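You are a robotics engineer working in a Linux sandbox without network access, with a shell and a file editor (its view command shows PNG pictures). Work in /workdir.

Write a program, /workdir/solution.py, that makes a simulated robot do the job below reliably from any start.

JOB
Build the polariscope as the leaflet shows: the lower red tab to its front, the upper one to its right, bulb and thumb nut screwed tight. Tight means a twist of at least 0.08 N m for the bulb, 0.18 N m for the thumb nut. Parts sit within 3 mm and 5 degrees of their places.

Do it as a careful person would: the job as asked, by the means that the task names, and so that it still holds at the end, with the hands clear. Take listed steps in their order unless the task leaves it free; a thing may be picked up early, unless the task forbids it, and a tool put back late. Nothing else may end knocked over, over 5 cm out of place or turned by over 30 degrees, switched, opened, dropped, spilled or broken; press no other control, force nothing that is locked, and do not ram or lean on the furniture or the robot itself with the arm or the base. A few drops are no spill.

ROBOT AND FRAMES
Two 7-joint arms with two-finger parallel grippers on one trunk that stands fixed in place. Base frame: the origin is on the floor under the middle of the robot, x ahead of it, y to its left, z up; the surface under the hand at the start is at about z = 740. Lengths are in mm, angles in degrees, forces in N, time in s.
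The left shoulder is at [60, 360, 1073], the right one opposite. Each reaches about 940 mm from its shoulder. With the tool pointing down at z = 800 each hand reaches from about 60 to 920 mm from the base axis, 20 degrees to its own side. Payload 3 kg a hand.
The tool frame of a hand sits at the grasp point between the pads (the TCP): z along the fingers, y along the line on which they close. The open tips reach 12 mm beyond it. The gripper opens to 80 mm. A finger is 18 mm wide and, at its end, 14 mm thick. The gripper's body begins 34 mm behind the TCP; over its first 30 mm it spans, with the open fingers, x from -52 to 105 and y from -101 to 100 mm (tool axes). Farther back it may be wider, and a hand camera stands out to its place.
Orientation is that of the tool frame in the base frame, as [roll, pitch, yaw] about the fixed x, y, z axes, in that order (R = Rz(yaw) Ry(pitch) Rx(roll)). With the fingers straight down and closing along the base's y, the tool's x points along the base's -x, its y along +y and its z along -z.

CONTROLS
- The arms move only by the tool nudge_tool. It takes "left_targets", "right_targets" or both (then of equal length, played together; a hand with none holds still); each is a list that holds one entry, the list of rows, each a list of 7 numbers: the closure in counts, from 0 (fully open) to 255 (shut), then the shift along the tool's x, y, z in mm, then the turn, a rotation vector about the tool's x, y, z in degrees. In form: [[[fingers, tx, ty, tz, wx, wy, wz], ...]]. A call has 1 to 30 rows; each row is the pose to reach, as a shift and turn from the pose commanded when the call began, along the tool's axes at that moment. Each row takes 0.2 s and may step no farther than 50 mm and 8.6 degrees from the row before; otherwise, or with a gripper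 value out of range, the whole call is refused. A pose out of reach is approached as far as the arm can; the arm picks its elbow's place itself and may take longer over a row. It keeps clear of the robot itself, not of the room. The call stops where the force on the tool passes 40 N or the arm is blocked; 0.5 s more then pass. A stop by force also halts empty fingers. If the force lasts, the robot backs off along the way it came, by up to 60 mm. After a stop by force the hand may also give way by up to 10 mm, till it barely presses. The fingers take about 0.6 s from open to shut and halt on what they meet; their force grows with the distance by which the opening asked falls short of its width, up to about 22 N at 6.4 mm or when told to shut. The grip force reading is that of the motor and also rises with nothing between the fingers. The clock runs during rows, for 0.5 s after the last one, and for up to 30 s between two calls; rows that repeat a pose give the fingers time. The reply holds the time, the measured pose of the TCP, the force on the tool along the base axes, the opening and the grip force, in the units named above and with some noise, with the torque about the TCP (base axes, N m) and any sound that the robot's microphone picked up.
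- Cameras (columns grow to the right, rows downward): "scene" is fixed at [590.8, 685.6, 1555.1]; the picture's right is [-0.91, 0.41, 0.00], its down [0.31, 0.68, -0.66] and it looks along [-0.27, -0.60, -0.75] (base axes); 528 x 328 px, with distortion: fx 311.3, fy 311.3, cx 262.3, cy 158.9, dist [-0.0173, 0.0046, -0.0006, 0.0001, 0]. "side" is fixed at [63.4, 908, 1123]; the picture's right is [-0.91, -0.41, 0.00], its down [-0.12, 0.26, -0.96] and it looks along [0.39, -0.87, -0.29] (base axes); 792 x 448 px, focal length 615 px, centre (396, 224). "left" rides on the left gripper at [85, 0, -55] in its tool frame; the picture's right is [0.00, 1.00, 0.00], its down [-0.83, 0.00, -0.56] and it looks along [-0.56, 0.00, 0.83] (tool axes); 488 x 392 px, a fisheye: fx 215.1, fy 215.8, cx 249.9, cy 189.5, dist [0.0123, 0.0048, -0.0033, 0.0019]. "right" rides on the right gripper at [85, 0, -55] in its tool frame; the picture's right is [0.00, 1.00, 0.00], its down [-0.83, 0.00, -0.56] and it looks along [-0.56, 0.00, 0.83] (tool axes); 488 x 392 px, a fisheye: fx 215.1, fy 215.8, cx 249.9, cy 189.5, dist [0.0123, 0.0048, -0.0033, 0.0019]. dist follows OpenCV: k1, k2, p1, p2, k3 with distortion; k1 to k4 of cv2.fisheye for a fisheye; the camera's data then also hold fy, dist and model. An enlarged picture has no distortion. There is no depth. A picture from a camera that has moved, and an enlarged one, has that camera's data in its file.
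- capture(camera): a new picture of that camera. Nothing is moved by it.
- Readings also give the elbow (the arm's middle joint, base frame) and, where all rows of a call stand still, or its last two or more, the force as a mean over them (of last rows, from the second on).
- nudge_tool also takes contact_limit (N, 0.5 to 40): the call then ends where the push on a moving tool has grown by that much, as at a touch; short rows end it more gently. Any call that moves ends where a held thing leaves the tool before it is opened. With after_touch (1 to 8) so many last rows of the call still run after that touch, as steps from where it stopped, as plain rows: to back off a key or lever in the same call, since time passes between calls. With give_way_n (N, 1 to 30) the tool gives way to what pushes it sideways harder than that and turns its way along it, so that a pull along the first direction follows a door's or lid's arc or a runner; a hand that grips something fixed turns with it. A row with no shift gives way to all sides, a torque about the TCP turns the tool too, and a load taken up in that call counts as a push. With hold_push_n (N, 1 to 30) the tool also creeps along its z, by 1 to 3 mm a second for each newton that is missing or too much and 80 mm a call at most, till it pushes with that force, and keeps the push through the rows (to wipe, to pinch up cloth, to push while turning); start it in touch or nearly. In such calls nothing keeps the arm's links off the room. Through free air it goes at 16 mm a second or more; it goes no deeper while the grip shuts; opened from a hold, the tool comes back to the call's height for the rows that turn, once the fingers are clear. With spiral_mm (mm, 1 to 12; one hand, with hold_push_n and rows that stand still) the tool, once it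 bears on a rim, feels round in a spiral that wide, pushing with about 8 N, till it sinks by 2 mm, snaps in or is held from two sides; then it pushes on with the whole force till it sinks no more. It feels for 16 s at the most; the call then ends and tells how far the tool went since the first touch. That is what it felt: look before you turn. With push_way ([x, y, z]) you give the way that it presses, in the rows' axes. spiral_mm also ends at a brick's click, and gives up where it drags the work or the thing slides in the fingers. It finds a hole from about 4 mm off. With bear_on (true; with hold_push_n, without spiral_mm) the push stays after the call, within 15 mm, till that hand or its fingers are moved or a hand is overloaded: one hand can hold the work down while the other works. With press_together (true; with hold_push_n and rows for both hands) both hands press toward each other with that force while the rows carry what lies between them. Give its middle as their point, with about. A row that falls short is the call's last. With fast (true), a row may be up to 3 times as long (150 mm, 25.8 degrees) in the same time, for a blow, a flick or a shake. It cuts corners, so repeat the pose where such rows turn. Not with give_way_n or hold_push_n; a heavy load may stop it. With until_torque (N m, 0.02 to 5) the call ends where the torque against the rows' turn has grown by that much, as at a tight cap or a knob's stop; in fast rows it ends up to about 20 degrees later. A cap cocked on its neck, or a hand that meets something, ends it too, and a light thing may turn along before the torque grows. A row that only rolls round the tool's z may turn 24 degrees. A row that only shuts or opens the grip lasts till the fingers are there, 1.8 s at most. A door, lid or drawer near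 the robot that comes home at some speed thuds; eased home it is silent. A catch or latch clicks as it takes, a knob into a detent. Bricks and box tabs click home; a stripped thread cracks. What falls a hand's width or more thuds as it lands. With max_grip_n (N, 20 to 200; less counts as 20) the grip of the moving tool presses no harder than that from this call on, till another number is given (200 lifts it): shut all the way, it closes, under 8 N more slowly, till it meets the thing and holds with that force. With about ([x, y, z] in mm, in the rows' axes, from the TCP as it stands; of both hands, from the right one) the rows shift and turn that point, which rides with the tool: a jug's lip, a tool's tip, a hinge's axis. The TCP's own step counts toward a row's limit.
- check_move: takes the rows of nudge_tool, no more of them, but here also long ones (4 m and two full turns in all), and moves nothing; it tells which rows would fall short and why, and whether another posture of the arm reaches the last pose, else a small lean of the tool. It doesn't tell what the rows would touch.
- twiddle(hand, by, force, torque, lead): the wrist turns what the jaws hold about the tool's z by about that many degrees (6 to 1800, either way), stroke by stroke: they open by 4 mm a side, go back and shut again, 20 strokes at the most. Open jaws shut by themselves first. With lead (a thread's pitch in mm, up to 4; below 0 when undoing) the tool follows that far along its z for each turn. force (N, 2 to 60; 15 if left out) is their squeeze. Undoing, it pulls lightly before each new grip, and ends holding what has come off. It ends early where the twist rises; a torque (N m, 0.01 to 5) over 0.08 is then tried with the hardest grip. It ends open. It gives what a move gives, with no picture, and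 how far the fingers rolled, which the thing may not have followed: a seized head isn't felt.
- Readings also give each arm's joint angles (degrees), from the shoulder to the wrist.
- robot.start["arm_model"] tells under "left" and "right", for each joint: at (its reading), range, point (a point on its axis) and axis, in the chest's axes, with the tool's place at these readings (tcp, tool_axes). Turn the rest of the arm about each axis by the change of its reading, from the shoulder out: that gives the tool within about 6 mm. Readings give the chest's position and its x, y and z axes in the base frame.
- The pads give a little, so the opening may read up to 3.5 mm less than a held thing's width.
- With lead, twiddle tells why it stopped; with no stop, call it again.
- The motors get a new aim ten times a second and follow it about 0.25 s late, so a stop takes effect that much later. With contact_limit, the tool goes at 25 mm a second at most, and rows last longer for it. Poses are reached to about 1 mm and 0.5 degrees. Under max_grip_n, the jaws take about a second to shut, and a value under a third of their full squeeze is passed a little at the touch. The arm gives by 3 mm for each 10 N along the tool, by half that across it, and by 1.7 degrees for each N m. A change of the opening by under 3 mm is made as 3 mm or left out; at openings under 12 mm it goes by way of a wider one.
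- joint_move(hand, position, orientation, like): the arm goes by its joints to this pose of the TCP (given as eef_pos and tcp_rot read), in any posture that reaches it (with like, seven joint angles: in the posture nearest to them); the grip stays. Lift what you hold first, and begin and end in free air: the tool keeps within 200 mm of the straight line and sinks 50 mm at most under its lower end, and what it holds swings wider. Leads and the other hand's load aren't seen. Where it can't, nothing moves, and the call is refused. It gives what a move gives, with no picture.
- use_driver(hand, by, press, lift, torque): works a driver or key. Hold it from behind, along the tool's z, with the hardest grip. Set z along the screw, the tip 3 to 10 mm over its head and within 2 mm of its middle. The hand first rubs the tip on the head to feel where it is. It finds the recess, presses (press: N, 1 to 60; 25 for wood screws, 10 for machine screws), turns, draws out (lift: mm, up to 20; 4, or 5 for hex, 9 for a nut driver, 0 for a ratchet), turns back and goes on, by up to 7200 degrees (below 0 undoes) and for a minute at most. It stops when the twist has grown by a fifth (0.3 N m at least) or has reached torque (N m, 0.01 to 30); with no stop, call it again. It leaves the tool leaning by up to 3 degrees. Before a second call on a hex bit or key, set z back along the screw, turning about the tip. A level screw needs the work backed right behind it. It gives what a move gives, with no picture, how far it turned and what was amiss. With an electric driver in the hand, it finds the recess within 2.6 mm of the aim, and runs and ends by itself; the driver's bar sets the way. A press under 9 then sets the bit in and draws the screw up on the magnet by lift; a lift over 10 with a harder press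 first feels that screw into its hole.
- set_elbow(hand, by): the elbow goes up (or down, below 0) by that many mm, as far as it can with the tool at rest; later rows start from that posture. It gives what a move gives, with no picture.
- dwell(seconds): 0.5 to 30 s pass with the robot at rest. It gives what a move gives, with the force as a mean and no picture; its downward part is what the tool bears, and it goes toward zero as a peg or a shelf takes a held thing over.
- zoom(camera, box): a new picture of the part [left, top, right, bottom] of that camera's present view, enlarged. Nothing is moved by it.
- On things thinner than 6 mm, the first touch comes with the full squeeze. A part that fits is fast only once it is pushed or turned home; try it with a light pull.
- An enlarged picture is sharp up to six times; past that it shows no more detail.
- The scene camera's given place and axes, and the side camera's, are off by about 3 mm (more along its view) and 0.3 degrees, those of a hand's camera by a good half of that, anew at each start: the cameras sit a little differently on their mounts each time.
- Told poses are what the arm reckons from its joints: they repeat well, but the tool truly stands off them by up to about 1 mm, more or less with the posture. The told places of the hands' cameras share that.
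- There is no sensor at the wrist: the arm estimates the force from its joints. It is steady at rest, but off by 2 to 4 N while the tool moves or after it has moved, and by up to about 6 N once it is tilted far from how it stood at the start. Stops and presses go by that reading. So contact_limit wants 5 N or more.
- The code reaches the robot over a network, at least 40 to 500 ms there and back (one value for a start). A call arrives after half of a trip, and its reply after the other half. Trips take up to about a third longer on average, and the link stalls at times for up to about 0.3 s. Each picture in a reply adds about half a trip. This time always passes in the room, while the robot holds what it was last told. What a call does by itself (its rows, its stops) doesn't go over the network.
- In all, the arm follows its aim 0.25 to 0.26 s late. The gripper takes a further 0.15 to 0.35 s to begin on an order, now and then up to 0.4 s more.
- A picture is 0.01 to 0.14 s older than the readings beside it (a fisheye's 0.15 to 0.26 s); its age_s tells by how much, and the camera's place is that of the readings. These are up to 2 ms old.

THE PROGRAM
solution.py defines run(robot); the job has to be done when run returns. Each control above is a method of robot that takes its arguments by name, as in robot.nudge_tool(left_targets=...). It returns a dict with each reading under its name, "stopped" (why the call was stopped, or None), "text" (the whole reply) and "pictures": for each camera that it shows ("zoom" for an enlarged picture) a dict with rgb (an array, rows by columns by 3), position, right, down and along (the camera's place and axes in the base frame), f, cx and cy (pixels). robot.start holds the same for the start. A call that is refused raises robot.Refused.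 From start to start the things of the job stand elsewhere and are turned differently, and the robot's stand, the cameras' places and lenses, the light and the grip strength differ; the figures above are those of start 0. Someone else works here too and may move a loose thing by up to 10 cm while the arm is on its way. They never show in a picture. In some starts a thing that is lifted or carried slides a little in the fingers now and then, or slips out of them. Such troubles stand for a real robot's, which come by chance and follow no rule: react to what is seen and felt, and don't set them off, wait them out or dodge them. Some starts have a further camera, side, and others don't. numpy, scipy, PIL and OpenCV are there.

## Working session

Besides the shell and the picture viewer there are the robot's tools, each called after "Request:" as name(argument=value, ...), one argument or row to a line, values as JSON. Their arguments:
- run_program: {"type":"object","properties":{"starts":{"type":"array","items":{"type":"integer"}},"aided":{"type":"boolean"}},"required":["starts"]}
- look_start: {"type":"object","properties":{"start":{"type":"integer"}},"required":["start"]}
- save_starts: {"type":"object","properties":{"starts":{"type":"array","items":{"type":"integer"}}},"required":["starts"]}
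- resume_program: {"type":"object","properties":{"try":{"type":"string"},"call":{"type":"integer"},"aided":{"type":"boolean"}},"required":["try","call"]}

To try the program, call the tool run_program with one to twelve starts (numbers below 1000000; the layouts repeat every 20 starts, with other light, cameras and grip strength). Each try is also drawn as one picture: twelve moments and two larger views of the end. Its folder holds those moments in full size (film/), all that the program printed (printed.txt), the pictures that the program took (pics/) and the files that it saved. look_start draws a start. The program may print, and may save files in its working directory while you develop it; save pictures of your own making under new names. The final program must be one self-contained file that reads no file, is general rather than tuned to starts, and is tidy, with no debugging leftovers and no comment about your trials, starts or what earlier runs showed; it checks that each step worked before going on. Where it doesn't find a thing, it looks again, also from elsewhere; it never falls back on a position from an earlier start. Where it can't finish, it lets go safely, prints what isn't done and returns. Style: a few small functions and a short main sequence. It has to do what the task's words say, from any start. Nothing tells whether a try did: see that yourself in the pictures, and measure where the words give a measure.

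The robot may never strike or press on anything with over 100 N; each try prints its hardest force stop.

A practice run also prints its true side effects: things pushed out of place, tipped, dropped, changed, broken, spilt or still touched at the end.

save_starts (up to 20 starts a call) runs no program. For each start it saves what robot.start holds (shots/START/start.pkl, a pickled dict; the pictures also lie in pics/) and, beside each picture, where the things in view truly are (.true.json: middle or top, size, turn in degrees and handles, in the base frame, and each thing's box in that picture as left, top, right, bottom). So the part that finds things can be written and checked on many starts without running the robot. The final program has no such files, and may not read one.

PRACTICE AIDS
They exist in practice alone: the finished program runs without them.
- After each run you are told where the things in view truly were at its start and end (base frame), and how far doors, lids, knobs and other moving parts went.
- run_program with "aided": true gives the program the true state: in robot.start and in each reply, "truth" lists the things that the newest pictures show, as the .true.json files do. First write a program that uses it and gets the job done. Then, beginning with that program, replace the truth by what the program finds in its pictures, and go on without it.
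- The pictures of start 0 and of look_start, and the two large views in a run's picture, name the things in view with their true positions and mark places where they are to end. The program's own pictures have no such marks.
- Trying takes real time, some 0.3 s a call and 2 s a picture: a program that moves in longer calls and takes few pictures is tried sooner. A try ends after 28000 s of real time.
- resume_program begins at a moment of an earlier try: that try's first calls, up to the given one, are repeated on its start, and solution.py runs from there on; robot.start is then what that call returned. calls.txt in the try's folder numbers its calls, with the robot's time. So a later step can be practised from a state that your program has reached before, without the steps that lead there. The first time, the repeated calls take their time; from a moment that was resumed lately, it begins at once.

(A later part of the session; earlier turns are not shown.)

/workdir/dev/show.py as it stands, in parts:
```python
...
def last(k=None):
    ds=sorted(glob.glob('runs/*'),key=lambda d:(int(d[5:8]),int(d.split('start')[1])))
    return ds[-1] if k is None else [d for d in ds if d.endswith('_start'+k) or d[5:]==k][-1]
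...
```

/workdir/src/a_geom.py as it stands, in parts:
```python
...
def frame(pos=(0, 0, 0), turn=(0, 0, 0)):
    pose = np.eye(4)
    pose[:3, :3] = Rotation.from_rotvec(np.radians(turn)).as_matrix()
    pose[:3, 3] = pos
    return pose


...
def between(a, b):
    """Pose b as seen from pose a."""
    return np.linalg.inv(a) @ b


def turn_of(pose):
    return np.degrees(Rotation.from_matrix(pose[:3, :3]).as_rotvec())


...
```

```bash
cd /workdir; python3 dev/show.py c 6 101 109 | grep -v "FILTER s0"; cat > dev/hist.py <<'E'
from show import *
d=last(sys.argv[1]); L=log(d); name=sys.argv[2]; seen=set()
for e in L:
    if e['kind']=='fit':
        for t in e['truth'] or []:
            if name in t['name']:
                k=(tuple(t['centre']),t.get('yaw'),t.get('tilt'))
                if k not in seen: print('#%d'%e['n'],e['shape'],*k); seen.add(k)
E
python3 dev/hist.py 6 polarising; python3 dev/show.py t 6 165 290 | grep -v "^  f.* s0.[0-5]" | awk '{k=$2$3; if(k!=l||$1!~/^f/)print; l=k}'
```

```text
runs/024_start6
  f31 #101 DIFFUSER s0.83 d[ 0.2  0.2 -0.8] r[-0.   0.1  0. ] err[ 0.   0.1 -0.8]
   #103 l 7  [594.4, 20.3, 878.1] F [0.8, 0.7, 1.3] Tz 0.01 o 56.8 
   #104 l 5 {'contact_limit': 8.0} [594.2, 20.0, 863.1] F [0.3, 0.8, 2.2] Tz 0.04 o 56.8 
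   #105 l 7 {'contact_limit': 8.0} [595.2, 19.5, 857.6] F [0.3, 1.1, 1.2] Tz 0.01 o 56.8 stopped in row 7 (left hand): the force on the tool changed by as much
   #106 l 3 {'hold_push_n': 12, 'spiral_mm': 3} [593.5, 18.8, 854.1] F [1.6, -1.3, 9.1] Tz 0.02 o 56.8 
   #107 l 2  [593.5, 18.9, 854.1] F [0.9, -0.4, 0.6] Tz 0.06 o 72.0 
   #108 l 8  [621.7, 19.7, 904.0] F [0.5, 0.3, 1.7] Tz -0.05 o 72.0 
#109 t320 install stage
#3 pads (508.0, 163.0, 749.0) -108.0 0
#3 pads (417.0, -39.0, 749.0) -141.0 0
#101 DIFFUSER (619.0, 66.0, 883.0) -90.0 0
#109 FILTER (589.0, 21.0, 851.0) -91.0 0
#125 STAGE (589.0, 21.0, 851.0) -86.0 0
#250 ARM (613.0, 36.0, 994.0) 1.0 0
#251 FILTER (613.0, 36.0, 993.0) 1.0 0
#257 FILTER (592.0, 15.0, 936.0) 0.0 1
#265 ARM (616.0, -9.0, 994.0) -1.0 0
#272 FILTER (593.0, 13.0, 936.0) -1.0 1
#288 MAGNIFIER (594.0, 13.0, 936.0) -1.0 1
runs/024_start6
#175 t501 install filter arm
  f67 #178 ARM s0.80 d[ 2.9  1.  -1.1] r[0.1 0.  0.4] err[ 0.2  0.  -1.1]
  f68 #185 COLUMN s0.87 d[ 0.3 -0.3 -0.1] r[-0.   0.1  0.2] err[-0.8  0.5 -0.1]
  f69 #186 ARM s0.76 d[-0.  -0.  -0.2] r[ 0.5  0.  -0.2] err[ 0.1 -0.4 -1.6]
  f75 #192 ARM s0.79 d[-1.7  0.2  0.1] r[ 0.4 -1.5  0.4] err[0.5 0.1 1.9]
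#192 t556 install thumb nut
  f76 #195 NUT s0.68 d[ 0.8 -0.1  0.1] r[ 0.  0. -0.] err[-0.8  0.3  0.1]
  f77 #202 ARM s0.71 d[-1.   0.9 -0.7] r[ 0.  -0.1 -0. ] err[-0.5  1.   2.3]
  f78 #203 NUT s0.84 d[ 0.2  0.1 -0.6] r[-0.   0.5  0. ] err[-0.8  1.  -0.7]
#207 t595 screw thumb nut
   #228 r 24 {'until_torque': 0.21} [662.5, 21.5, 956.9] F [0.5, -0.4, 1.0] Tz 0.24 o 24.8 stopped in row 24 (right hand): the torque grew by the amount asked; t
   #233 r 24 {'until_torque': 0.21} [662.8, 21.2, 956.3] F [0.8, 0.9, -0.2] Tz 0.02 o 24.8 stopped in row 5 (right hand): the torque grew by the amount asked; th
   #237 r 24 {'until_torque': 0.21} [662.9, 21.6, 956.6] F [2.4, 0.5, -0.6] Tz 0.21 o 25.2 stopped in row 2 (right hand): the torque grew by the amount asked; th
  f84 #240 NUT s0.63 d[ 0.4 -0.8  0. ] r[ 0.1 -1.3  0. ] err[-0.7  0.9 -0.4]
#240 t708 install upper filter
  f85 #243 FILTER s0.73 d[ 1.8  1.8 -1.3] r[-0.  -0.1  1.3] err[ 0.1  0.3 -1.3]
  f86 #250 ARM s0.80 d[ 2.3 -1.1 -1.2] r[-0.1 -0.2  0.8] err[-0.2  0.2 -0.2]
  f87 #251 FILTER s0.77 d[0.  0.1 0.4] r[0.1 0.  2.1] err[ 0.   0.1 -1.5]
  f93 #257 FILTER s0.80 d[-1.6  2.8 -0.3] r[ 0.5 -0.4  0.7] err[ 0.4  0.2 -1. ]
  TROUBLE it sits 3.2 mm off and -0.1 mm high, leaning by 0.9 and turned by 1.0 degrees
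#257 t755 install upper filter
  f94 #259 FILTER s0.81 d[-0.2 -0.3  0.3] r[-0.1  0.1 -0.9] err[ 0.2 -0.1 -0.7]
  f95 #265 ARM s0.71 d[-1.3 -0.3 -1.4] r[ 0.  -0.2 -0.8] err[-0.5 -0.3 -0.4]
  f96 #266 FILTER s0.80 d[ 0.2 -0.2 -0. ] r[-0.1  0.1  0.2] err[-0.4 -0.2 -1.1]
  f102 #272 FILTER s0.83 d[-0.1  0.2  0.1] r[ 0.1 -0.1 -0.4] err[ 0.4  0.  -0.8]
#272 t790 install magnifier
  f103 #275 MAGNIFIER s0.94 d[ 1.9  1.6 -0.8] r[0. 0. 0.] err[ 0.2  1.5 -0.8]
  f104 #281 FILTER s0.80 d[-0.7  0.8 -1.3] r[ 0.1  0.  -0.3] err[-0.4  0.9 -0.3]
  f105 #282 MAGNIFIER s0.92 d[-0.1 -0.1 -0.6] r[ 0.1  0.4 -0. ] err[-1.   1.1 -0.1]
  f111 #288 MAGNIFIER s0.90 d[-0.1  0.1 -0.1] r[ 0.  -0.1 -0. ] err[-0.4  0.8 -0.8]
```

```bash
cd /workdir; python3 dev/show.py c 6 110 126 | awk '{k=$2$3; if(k!=l||$1!~/^f/)print; l=k}' | cut -c1-170; python3 dev/hist.py 6 diffuser;  python3 dev/hist.py 6 stage; python3 dev/hist.py 6 housing; python3 dev/hist.py 6 "filter arm"
```

```text
runs/024_start6
   #110 l 16  [579.2, 305.8, 808.1] F [0.9, 0.6, 1.7] Tz 0.05 o 72.0 
  f39 #111 STAGE s0.89 d[ 0.8  0.3 -1.1] r[-0.   0.1  0. ] err[ 0.3 -0.1 -1.1]
   #112 l 7  [549.9, 305.5, 777.3] F [1.4, 2.0, 1.6] Tz 0.05 o 72.0 
   #113 l 10 {'contact_limit': 8.0} [550.3, 306.2, 752.9] F [1.2, 0.6, 2.9] Tz 0.05 o 72.0 
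   #114 l 2  [550.3, 306.1, 752.8] F [1.2, 0.6, 3.1] Tz 0.06 o 57.2 
   #115 l 5  [550.3, 306.3, 777.5] F [1.1, 1.4, -0.7] Tz -0.03 o 57.2 
   #116 l 19  [597.1, -33.1, 898.7] F [2.3, 2.0, 0.0] Tz -0.01 o 57.2 
  f40 #117 FILTER s0.83 d[-0.   0.1 -0.7] r[-0.  -0.  -0.1] err[-0.6  0.5 -0.7]
  f41 #118 STAGE s0.87 d[-0.   0.1 -0.2] r[ 0.1 -0.   0. ] err[ 0.1 -0.  -0. ]
   #119 l 7  [595.7, 21.1, 890.3] F [0.7, 1.1, 0.8] Tz 0.0 o 56.8 
   #120 l 5 {'contact_limit': 8.0} [595.0, 21.7, 875.5] F [1.4, 0.2, 1.4] Tz 0.09 o 56.8 
   #121 l 7 {'contact_limit': 8.0} [595.3, 20.9, 869.3] F [1.4, 0.7, 1.8] Tz 0.09 o 56.8 stopped in row 7 (left hand): the force on the tool changed by as much
   #122 l 3 {'hold_push_n': 12, 'spiral_mm': 3} [596.5, 22.3, 867.2] F [-1.1, -2.1, 9.2] Tz 0.01 o 56.8 
   #123 l 2  [596.0, 22.0, 867.1] F [1.8, -0.5, 0.8] Tz 0.05 o 71.6 
   #124 l 7  [622.9, 10.5, 917.9] F [1.5, -0.1, -0.5] Tz 0.05 o 71.6 
  f47 #125 STAGE s0.92 d[-1.4 -0.1 -0.5] r[0.2 0.5 0. ] err[ 0.   0.2 -1. ]
#125 t374 install rod
   #126 l 20  [399.2, 449.2, 1040.7] F [1.2, -1.1, 1.2] Tz 0.16 o 71.6 
#3 pads (669.0, 259.0, 749.0) -161.0 0
#86 HOUSING (598.0, -35.0, 870.0) -176.0 0
#93 DIFFUSER (595.0, 20.0, 839.0) -176.0 0
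#109 FILTER (595.0, 22.0, 839.0) -177.0 0
#125 STAGE (595.0, 22.0, 839.0) -172.0 0
#3 pads (550.0, 306.0, 746.0) -87.0 0
#117 FILTER (597.0, -33.0, 892.0) -117.0 1
#125 STAGE (595.0, 22.0, 860.0) -110.0 0
#3 pads (660.0, 167.0, 771.0) -17.0 0
#71 BASE (647.0, -9.0, 903.0) -32.0 0
#78 HOUSING (594.0, 20.0, 805.0) -32.0 0
#109 FILTER (595.0, 21.0, 805.0) -22.0 0
#125 STAGE (595.0, 21.0, 805.0) -15.0 0
#3 pads (701.0, 360.0, 753.0) 74.0 0
#178 ARM (717.0, 437.0, 753.0) 72.0 0
#185 COLUMN (621.0, -39.0, 955.0) -90.0 0
#192 ARM (620.0, 20.0, 928.0) -90.0 2
#240 NUT (622.0, 19.0, 929.0) -89.0 0
#257 FILTER (621.0, 21.0, 929.0) -90.0 1
#265 ARM (621.0, 20.0, 929.0) -90.0 1
#288 MAGNIFIER (621.0, 20.0, 928.0) -90.0 1
```

```bash
cd /workdir; cat > dev/low.py <<'E'
from show import *
def P(r,s):
    return frame(r[s+'_eef_pos'],np.degrees(Rotation.from_euler('xyz',r[s+'_tcp_rot'],degrees=True).as_rotvec()))
res={}
for d in sorted(glob.glob('runs/%s_*'%sys.argv[1])):
    L=log(d); prev=None; inl=False
    for e in L:
        if e['kind']=='enter':
            if e['name']=='install': part=e['what'][0]
            if e['name']=='lower': inl=True; k=0; cur=[]; res.setdefault(part,[]).append(cur)
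            elif inl: inl=False
        if e['kind']=='call' and e['name']=='nudge_tool':
            a=e['args']; s='left' if 'left_targets' in a else 'right'; r=e['reply']
            if inl and 'contact_limit' in a:
                k+=1
                if k==2: goal=(P(prev,s)@frame(a[s+'_targets'][0][-1][1:4]))[2,3]+3
                if k>=2 or r['stopped']: cur.append(('%.1f'%(r[s+'_eef_pos'][2]-goal) if k>1 else 'EARLY')+('' if r['stopped'] else 'n'))
            if inl and 'hold_push_n' in a: cur.append(('S' if 'spiral_mm' in a else 'P')+'%.1f/%.0fs'%(r[s+'_eef_pos'][2]-goal,r['time']-prev['time']))
            prev=r
for p,v in res.items(): print(p,' | '.join(' '.join(c) for c in v))
E
python3 dev/low.py 02[34]; python3 - <<'E'
import sys; sys.path.insert(0,'dev')
from show import *
L=log('runs/024_start6')
for e in L:
    if e['kind']=='call' and e['n'] in (121,122): print(e['reply']['text'][:520],'\n')
E
```

```text
bulb -0.6n | 0.1 | 0.0 | -0.3 | -0.2 | -0.0 | 0.1 | -0.1 | -0.9n | -0.0 | -0.1 | -0.1 | -0.2 | -0.2n | -0.1 | 0.6 | 0.1 | -0.2 | -0.3
lamp housing 0.3n | -0.1 | -0.3 | -0.1n | -0.2n | -0.3n | 0.1 | 0.2 | -0.4n | -0.1 | -0.3n | -0.1n | -0.1n | -0.2n
diffuser -0.2n | 0.1 | 0.3 | -0.2n | -0.2n | -0.1n | 0.0 | 0.1n | -0.2 | 0.4n | -0.1n | -0.1n | 0.0n | 0.1
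lower filter 0.2n | 0.6 | -0.3n | 0.9 | 0.8 | -0.0 | 0.4n | -0.2n | 2.9 S-0.6/18s | 0.9n | 0.2n | 0.3n
stage -0.1n | 0.2n | 0.1n | 0.0n | 0.3n | -0.2n | -0.3n | 0.4n | 2.3 S0.2/18s | -0.1n | 0.0n | 0.1
rod -0.3 | -0.6 | -0.1 | -0.4n | -0.5n | -0.3n | -0.5n | -0.3n | -0.5n | -0.6n | -0.7n | 0.0
column -0.2n | -0.3n | 0.5n | -0.7n | -0.1n | 0.5n | -0.1n | -0.3n | -0.1 | -0.9n | -0.4n | -0.2
filter arm -0.7n | -0.4n | -1.0n | -0.7n | -0.5n | -1.1n | -1.2n | -0.6n | -0.6n
thumb nut 0.7 | 0.6 | 0.4n | 0.4n | 0.7n | 0.4n | 0.3n | 0.7 | 0.1n
upper filter -0.2n | -0.4n | -0.4n | -0.3n | 0.0 | -0.3n | -0.3n | -0.8n | -0.3n | -0.6n
magnifier 0.0 | 0.3n | 0.1n | -0.3n | -0.3n | -0.4n | 0.7n | 1.1 | 0.1
time: 350.8
left_eef_pos: [595.3, 20.9, 869.3]
left_tcp_rot: [-179.9, 0.1, 150.2]
left_wrist_force: [1.4, 0.7, 1.8]
left_ft_torque: [-0.08, 0.18, 0.09]
left_opening: 56.8
left_grip_force: 32.4
left_joint angles: [21.6, 30.1, 11.4, 108.5, -8.4, 42.1, 7.9]
left_elbow: [267.0, 260.9, 1306.1]
right_eef_pos: [399.6, -450.7, 1039.2]
right_tcp_rot: [179.9, -19.7, -179.9]
right_wrist_force: [-0.7, 0.1, -1.1]
right_ft_torque: [-0.15, 0.04, 0.0]
right_opening: 40.0
right_grip_force: 0.1
right_joint angles: [3.6, -21.1, -15.4 

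time: 368.3
left_eef_pos: [596.5, 22.3, 867.2]
left_tcp_rot: [-179.7, 0.3, 151.9]
left_wrist_force: [-1.1, -2.1, 9.2]
left_mean force: [0.75, -0.71, 8.69]
left_ft_torque: [-0.06, 0.06, 0.01]
left_opening: 56.8
left_grip_force: 32.5
left_joint angles: [21.7, 30.3, 11.1, 108.6, -8.0, 41.6, 9.2]
left_elbow: [267.1, 261.0, 1304.9]
right_eef_pos: [399.3, -450.8, 1039.3]
right_tcp_rot: [179.9, -19.7, -179.9]
right_wrist_force: [-0.4, 0.2, -0.2]
right_mean force: [-0.11, -0.64, -1.11]
right_ft_torque: [-0.15, -0.04, 0.13] 
```

```bash
cd /workdir; cat > dev/acc.py <<'E'
from show import *
def P(r,s):
    return frame(r[s+'_eef_pos'],np.degrees(Rotation.from_euler('xyz',r[s+'_tcp_rot'],degrees=True).as_rotvec()))
d=last(sys.argv[1]); L=log(d); prev=None; lo,hi=map(int,sys.argv[2:4])
for e in L:
    if e['kind']=='call' and 'left_eef_pos' in e['reply']:
        a=e['args']; r=e['reply']
        if e['name']=='nudge_tool' and prev and lo<=e['n']<=hi:
            s='left' if 'left_targets' in a else 'right'; row=a[s+'_targets'][0][-1]
            T=P(prev,s)@frame(row[1:4],row[4:]); print(e['n'],s[0],len(a[s+'_targets'][0]),'feel' if 'contact_limit' in a else '','target',T[:3,3].round(1),'miss',(P(r,s)[:3,3]-T[:3,3]).round(1),'F',r[s+'_wrist_force'],r[s+'_opening'],'STOP' if r['stopped'] else '')
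        prev=r
E
python3 dev/acc.py 11 95 150
```

```text
95 l 17  target [600.5  64.2 811.7] miss [ 0.1 -1.1  0.3] F [-0.3, 1.1, -0.2] 71.8 
97 l 7  target [592.1  94.  778.4] miss [-0.1  0.9 -0.2] F [-1.0, 2.6, -0.2] 71.8 
98 l 10 feel target [592.1  94.  753.4] miss [ 0.3 -0.4  0.2] F [-0.9, 1.0, 0.4] 71.8 
99 l 2  target [592.4  93.6 753.6] miss [0.1 0.3 0. ] F [0.8, -0.3, -0.3] 56.7 
100 l 5  target [592.5  93.9 778.6] miss [-0.5 -0.5 -0.5] F [-0.9, 0.7, -1.7] 56.7 
101 l 13  target [538.2 -72.9 875. ] miss [ 0.4 -0.4 -0.6] F [0.0, 1.9, -0.8] 56.7 
104 l 7  target [495.8 -31.5 866.8] miss [-0.3 -0.3 -0.1] F [-0.5, 1.0, -1.3] 56.7 
105 l 5 feel target [495.8 -31.5 851.8] miss [-0.  -0.1  0.4] F [0.2, 1.9, 0.0] 56.7 
106 l 7 feel target [495.8 -31.5 840.3] miss [0.9 0.2 3. ] F [-0.7, 1.4, 0.7] 56.7 STOP
107 l 2  target [496.7 -31.3 843.3] miss [-0.1  0.   0. ] F [-0.9, 1.4, 0.6] 71.8 
108 l 7  target [517.8 -52.5 898.3] miss [-0.1 -0.   0.1] F [0.0, 2.0, -0.1] 71.8 
110 l 21  target [ 400.  450. 1040.] miss [-0.1 -0.3  1.5] F [0.0, 0.0, -0.4] 71.8 
111 r 23  target [350.3 127.8 808.4] miss [0.1 0.2 0. ] F [0.5, -0.9, 0.1] 73.5 
113 r 7  target [340.  100.6 777.6] miss [-0.1 -0.6  0.9] F [-0.7, 1.4, 1.3] 73.5 
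114 r 10 feel target [340.  100.6 752.6] miss [ 0.8  0.  -0.3] F [-1.3, 1.1, 1.3] 73.1 
115 r 2  target [340.8 100.6 752.3] miss [0.  0.9 0.1] F [-1.3, 0.5, 1.1] 56.3 
116 r 5  target [340.8 101.5 777.4] miss [-0.8 -0.3 -0.3] F [-0.9, -1.5, -0.8] 56.3 
117 r 22  target [548.1 -60.6 887. ] miss [-0.   0.4  0.2] F [-1.1, 0.7, 0.2] 56.3 
120 r 7  target [497.3 -31.3 878.1] miss [ 0.4 -0.2  0.8] F [-0.8, -0.9, 0.5] 56.3 
121 r 5 feel target [497.3 -31.3 863.1] miss [-0.6 -0.6 -0.6] F [-0.5, -1.4, 1.0] 56.3 
122 r 7 feel target [497.3 -31.3 851.6] miss [1.1 0.9 3.8] F [-1.7, -0.6, -0.2] 56.3 STOP
123 r 2  target [498.4 -30.4 855.4] miss [0.  0.1 0. ] F [-1.7, -0.3, 0.0] 71.4 
124 r 7  target [524.4 -45.3 910.4] miss [ 0.1 -0.4  0.1] F [0.3, 0.8, -1.5] 71.4 
126 r 18  target [ 400. -450. 1040.] miss [-0.3 -0.  -1.1] F [-0.4, 1.5, 0.5] 71.4 
127 l 15  target [428.1 215.6 808.5] miss [ 0.1 -0.6  0.2] F [-0.6, 0.8, 0.2] 71.8 
129 l 7  target [398.4 224.7 778.1] miss [ 0.1  0.7 -0.6] F [-1.0, 1.3, -1.6] 71.8 
130 l 10 feel target [398.4 224.7 753.1] miss [-0.4  0.   0.6] F [-0.5, 1.3, -1.3] 71.8 
131 l 2  target [398.  224.7 753.7] miss [ 0.9 -0.4  0. ] F [0.5, 0.1, -0.8] 56.7 
132 l 5  target [398.9 224.3 778.7] miss [-0.5  0.6 -0.5] F [-1.5, -1.2, -1.4] 56.7 
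133 l 19  target [540.7 -72.5 899. ] miss [-0.8 -0.1  1. ] F [-1.4, 0.3, 0.8] 56.7 
136 l 7  target [497.4 -30.2 892.1] miss [-0.5 -0.4  0.4] F [-0.3, 0.7, -0.6] 56.7 
137 l 5 feel target [497.4 -30.2 877.1] miss [ 0.6  0.1 -0.2] F [-1.6, -0.1, -0.8] 56.7 
138 l 7 feel target [497.4 -30.2 865.6] miss [0.3 0.1 3.3] F [-1.6, 0.4, 6.1] 56.7 
139 l 2  target [497.7 -30.1 868.9] miss [ 0.   0.1 -0.1] F [-0.3, -0.7, -0.4] 71.8 
140 l 7  target [519.2 -51.  923.8] miss [-1.2 -0.4 -2.9] F [-1.1, 0.3, -1.4] 71.8 
142 l 21  target [ 400.  450. 1040.] miss [1.8 0.5 0.8] F [2.0, 1.2, -1.6] 71.8 
143 r 14  target [ 635.5 -368.3  863.3] miss [0.5 0.1 1. ] F [-1.4, -2.0, 1.0] 29.4 
145 r 7  target [ 612.9 -347.5  832.5] miss [-0.1 -0.1  0.3] F [-2.4, -1.3, 1.7] 29.4 
146 r 10 feel target [ 612.9 -347.5  807.5] miss [ 0.  -0.2 -0.1] F [-0.7, -1.3, 2.2] 29.4 
147 r 2  target [ 612.9 -347.7  807.4] miss [0.  0.  0.1] F [-0.8, -1.3, 2.1] 11.2 
148 r 5  target [ 612.9 -347.7  832.5] miss [-0.3  0.5 -0.3] F [-0.5, -1.2, -1.3] 11.2 
149 r 22  target [419.4 -51.4 861. ] miss [-0.3 -0.1 -1.5] F [-0.3, -1.2, 0.8] 11.2 
```

```bash
cd /workdir; cat > dev/acc2.py <<'E'
from show import *
def P(r,s):
    return frame(r[s+'_eef_pos'],np.degrees(Rotation.from_euler('xyz',r[s+'_tcp_rot'],degrees=True).as_rotvec()))
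d=last(sys.argv[1]); L=log(d); prev=None; lo,hi=map(int,sys.argv[2:4]); C={}
for e in L:
    if e['kind']=='call' and 'left_eef_pos' in e['reply']:
        a=e['args']; r=e['reply']
        if e['name']=='nudge_tool' and prev:
            s='left' if 'left_targets' in a else 'right'; row=a[s+'_targets'][0][-1]
            M=frame(row[1:4],row[4:]); T=P(prev,s)@M
            C[s]=C.get(s,P(prev,s))@M
            if lo<=e['n']<=hi: print(e['n'],s[0],len(a[s+'_targets'][0]),'feel' if 'contact_limit' in a else '','miss',(P(r,s)[:3,3]-T[:3,3]).round(1),'vs cmd',(P(r,s)[:3,3]-C[s][:3,3]).round(1),turn_of(between(C[s],P(r,s))).round(1),'STOP' if r['stopped'] else '')
            if r['stopped'] or np.linalg.norm(M[:3,3])>150: C[s]=P(r,s)
        prev=r
E
python3 dev/acc2.py 11 95 140
```

```text
95 l 17  miss [ 0.1 -1.1  0.3] vs cmd [ 0.2 -0.4  0.1] [-0.1  0.  -0.1] 
97 l 7  miss [-0.1  0.9 -0.2] vs cmd [ 0.1  0.5 -0.1] [-0.2  0.1 -0.2] 
98 l 10 feel miss [ 0.3 -0.4  0.2] vs cmd [0.5 0.1 0.1] [-0.2 -0.3  0.2] 
99 l 2  miss [0.1 0.3 0. ] vs cmd [0.6 0.4 0.1] [ 0.2 -0.2  0.2] 
100 l 5  miss [-0.5 -0.5 -0.5] vs cmd [ 0.2  0.  -0.4] [ 0.2 -0.2  0.2] 
101 l 13  miss [ 0.4 -0.4 -0.6] vs cmd [ 0.2  0.2 -0.2] [0.1 0.1 0.3] 
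104 l 7  miss [-0.3 -0.3 -0.1] vs cmd [-0.3 -0.3 -0.1] [-0.2  0.1 -0.4] 
105 l 5 feel miss [-0.  -0.1  0.4] vs cmd [-0.3 -0.4  0.3] [ 0.1  0.  -0.2] 
106 l 7 feel miss [0.9 0.2 3. ] vs cmd [ 0.5 -0.2  3.3] [ 0.2 -0.1 -0.1] STOP
107 l 2  miss [-0.1  0.   0. ] vs cmd [-0.1  0.   0. ] [-0. -0. -0.] 
108 l 7  miss [-0.1 -0.   0.1] vs cmd [-0.2 -0.   0.1] [ 0.1 -0.2 -0. ] 
110 l 21  miss [-0.1 -0.3  1.5] vs cmd [-0.5  0.2 -0.4] [-0.2 -0.1 -0. ] 
111 r 23  miss [0.1 0.2 0. ] vs cmd [-0.2  0.6 -0.1] [-0.1  0.1  0. ] 
113 r 7  miss [-0.1 -0.6  0.9] vs cmd [-0.1 -0.6  0.9] [-0.2 -0.   0.2] 
114 r 10 feel miss [ 0.8  0.  -0.3] vs cmd [ 0.7 -0.5  0.5] [-0.1 -0.1  0. ] 
115 r 2  miss [0.  0.9 0.1] vs cmd [0.7 0.4 0.6] [-0.1 -0.1  0.1] 
116 r 5  miss [-0.8 -0.3 -0.3] vs cmd [-0.1  0.   0.3] [-0.1 -0.1  0. ] 
117 r 22  miss [-0.   0.4  0.2] vs cmd [-0.2  0.   0.1] [-0.1 -0.2 -0.2] 
120 r 7  miss [ 0.4 -0.2  0.8] vs cmd [ 0.4 -0.2  0.8] [0.1 0.3 0.2] 
121 r 5 feel miss [-0.6 -0.6 -0.6] vs cmd [-0.3 -0.8  0.2] [-0.1  0.1 -0.1] 
122 r 7 feel miss [1.1 0.9 3.8] vs cmd [0.8 0.1 4.1] [-0.   0.3  0.2] STOP
123 r 2  miss [0.  0.1 0. ] vs cmd [0.  0.1 0. ] [-0. -0.  0.] 
124 r 7  miss [ 0.1 -0.4  0.1] vs cmd [ 0.1 -0.3  0.1] [0.  0.1 0. ] 
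126 r 18  miss [-0.3 -0.  -1.1] vs cmd [ 0.  -0.4 -1.2] [ 0.1  0.1 -0. ] 
127 l 15  miss [ 0.1 -0.6  0.2] vs cmd [ 0.2 -0.7  0.2] [ 0.2  0.1 -0.3] 
129 l 7  miss [ 0.1  0.7 -0.6] vs cmd [ 0.1  0.7 -0.6] [-0.4 -0.2  0.3] 
130 l 10 feel miss [-0.4  0.   0.6] vs cmd [-0.2  0.9 -0.1] [-0.3 -0.4  0.5] 
131 l 2  miss [ 0.9 -0.4  0. ] vs cmd [ 0.7  0.5 -0.1] [-0.3 -0.   0.1] 
132 l 5  miss [-0.5  0.6 -0.5] vs cmd [ 0.1  0.9 -0.6] [-0.3 -0.   0.1] 
133 l 19  miss [-0.8 -0.1  1. ] vs cmd [-1.4 -0.  -0.9] [-0.4 -0.1  0.2] 
136 l 7  miss [-0.5 -0.4  0.4] vs cmd [-0.5 -0.4  0.4] [0.2 0.1 0.1] 
137 l 5 feel miss [ 0.6  0.1 -0.2] vs cmd [ 0.1 -0.4  0.2] [0.3 0.2 0.3] 
138 l 7 feel miss [0.3 0.1 3.3] vs cmd [ 0.4 -0.3  3.5] [ 0.2 -0.  -0.1] 
139 l 2  miss [ 0.   0.1 -0.1] vs cmd [ 0.4 -0.2  3.4] [ 0.2 -0.  -0.2] 
140 l 7  miss [-1.2 -0.4 -2.9] vs cmd [-0.6 -0.5  0.5] [ 0.1 -0.1 -0.1] 
```

```bash
cd /workdir; python3 - <<'E'
import sys; sys.path.insert(0,'dev')
from show import *
for k in ('4','9'):
    L=log(last(k))
    for i,e in enumerate(L):
        if e['kind']=='trouble' and e['name']=='install' and 'slipped' in e['text']:
            for c in [x for x in L[:i] if x['kind']=='call'][-3:]:
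                a=c['args']; r=c['reply']; s='left' if 'left_targets' in a else 'right'
                if 'time' in r: print(k,c['n'],r['time'],len(a.get(s+'_targets',[[]])[0]),r[s+'_eef_pos'],r[s+'_opening'],r['stopped'],{x:y for x,y in r.items() if 'sound' in x})
E
python3 dev/hist.py 4 magn; python3 dev/hist.py 9 nut;  python3 dev/hist.py 9 polarising; python3 dev/show.py c 6 176 184 | cut -c1-150
```

```text
4 238 626.9 2 [678.9, -473.9, 752.7] 57.3 None {}
4 239 628.7 5 [678.2, -474.3, 777.6] 57.3 None {}
4 240 632.1 24 [663.1, -370.1, 997.3] 4.6 stopped in row 11 (right hand): the held thing left the tool; the commanded pose is now the measured one {}
9 177 425.2 2 [433.2, -438.9, 755.2] 24.6 None {}
9 178 426.9 5 [433.0, -438.6, 780.0] 24.6 None {}
9 179 429.7 24 [464.4, -351.1, 988.4] 0.0 stopped in row 10 (right hand): the held thing left the tool; the commanded pose is now the measured one {}
#3 pads (678.0, -474.0, 746.0) -129.0 0
#252 MAGNIFIER (651.0, -414.0, 746.0) -118.0 0
#258 FILTER (620.0, -68.0, 991.0) -28.0 0
#265 MAGNIFIER (593.0, -81.0, 945.0) -28.0 0
#3 pads (434.0, -440.0, 748.0) 176.0 0
#191 NUT (454.0, -381.0, 748.0) -175.0 0
#197 ARM (589.0, -16.0, 981.0) -135.0 1
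#235 NUT (563.0, -30.0, 950.0) 35.0 1
#3 pads (379.0, 42.0, 749.0) -59.0 0
#3 pads (346.0, -59.0, 749.0) 175.0 0
#100 DIFFUSER (510.0, -51.0, 885.0) -85.0 1
#107 FILTER (490.0, -29.0, 851.0) -90.0 0
#235 NUT (490.0, -30.0, 851.0) -90.0 0
#238 FILTER (354.0, 37.0, 749.0) 177.0 0
#259 ARM (507.0, -64.0, 992.0) 0.0 0
#266 FILTER (493.0, -36.0, 936.0) -1.0 1
#281 MAGNIFIER (493.0, -36.0, 936.0) 0.0 1
runs/024_start6
   #176 r 12  [400.0, -450.1, 1041.5] F [-0.3, 0.8, -0.3] Tz 0.18 o 80.0 
   #177 l 17  [683.0, 478.1, 819.3] F [0.3, 0.8, 1.3] Tz 0.08 o 42.8 
  f67 #178 ARM s0.80 d[ 2.9  1.  -1.1] r[0.1 0.  0.4] err[ 0.2  0.  -1.1]
   #179 l 7  [676.7, 450.2, 790.1] F [1.6, 0.7, 2.0] Tz 0.09 o 42.8 
   #180 l 10 {'contact_limit': 8.0} [676.8, 450.3, 764.4] F [1.6, 0.2, 2.8] Tz 0.14 o 42.8 
   #181 l 2  [676.8, 450.3, 764.5] F [1.4, 0.3, 2.8] Tz 0.15 o 27.6 
   #182 l 5  [676.9, 450.3, 789.6] F [1.5, 1.0, -1.6] Tz 0.1 o 27.6 
   #183 l 24  [668.5, 117.5, 999.2] F [1.6, 0.6, 0.1] Tz -0.08 o 27.6 
   #184 l 12  [663.7, -39.3, 966.1] F [1.0, 0.1, 0.4] Tz -0.02 o 27.6 
```

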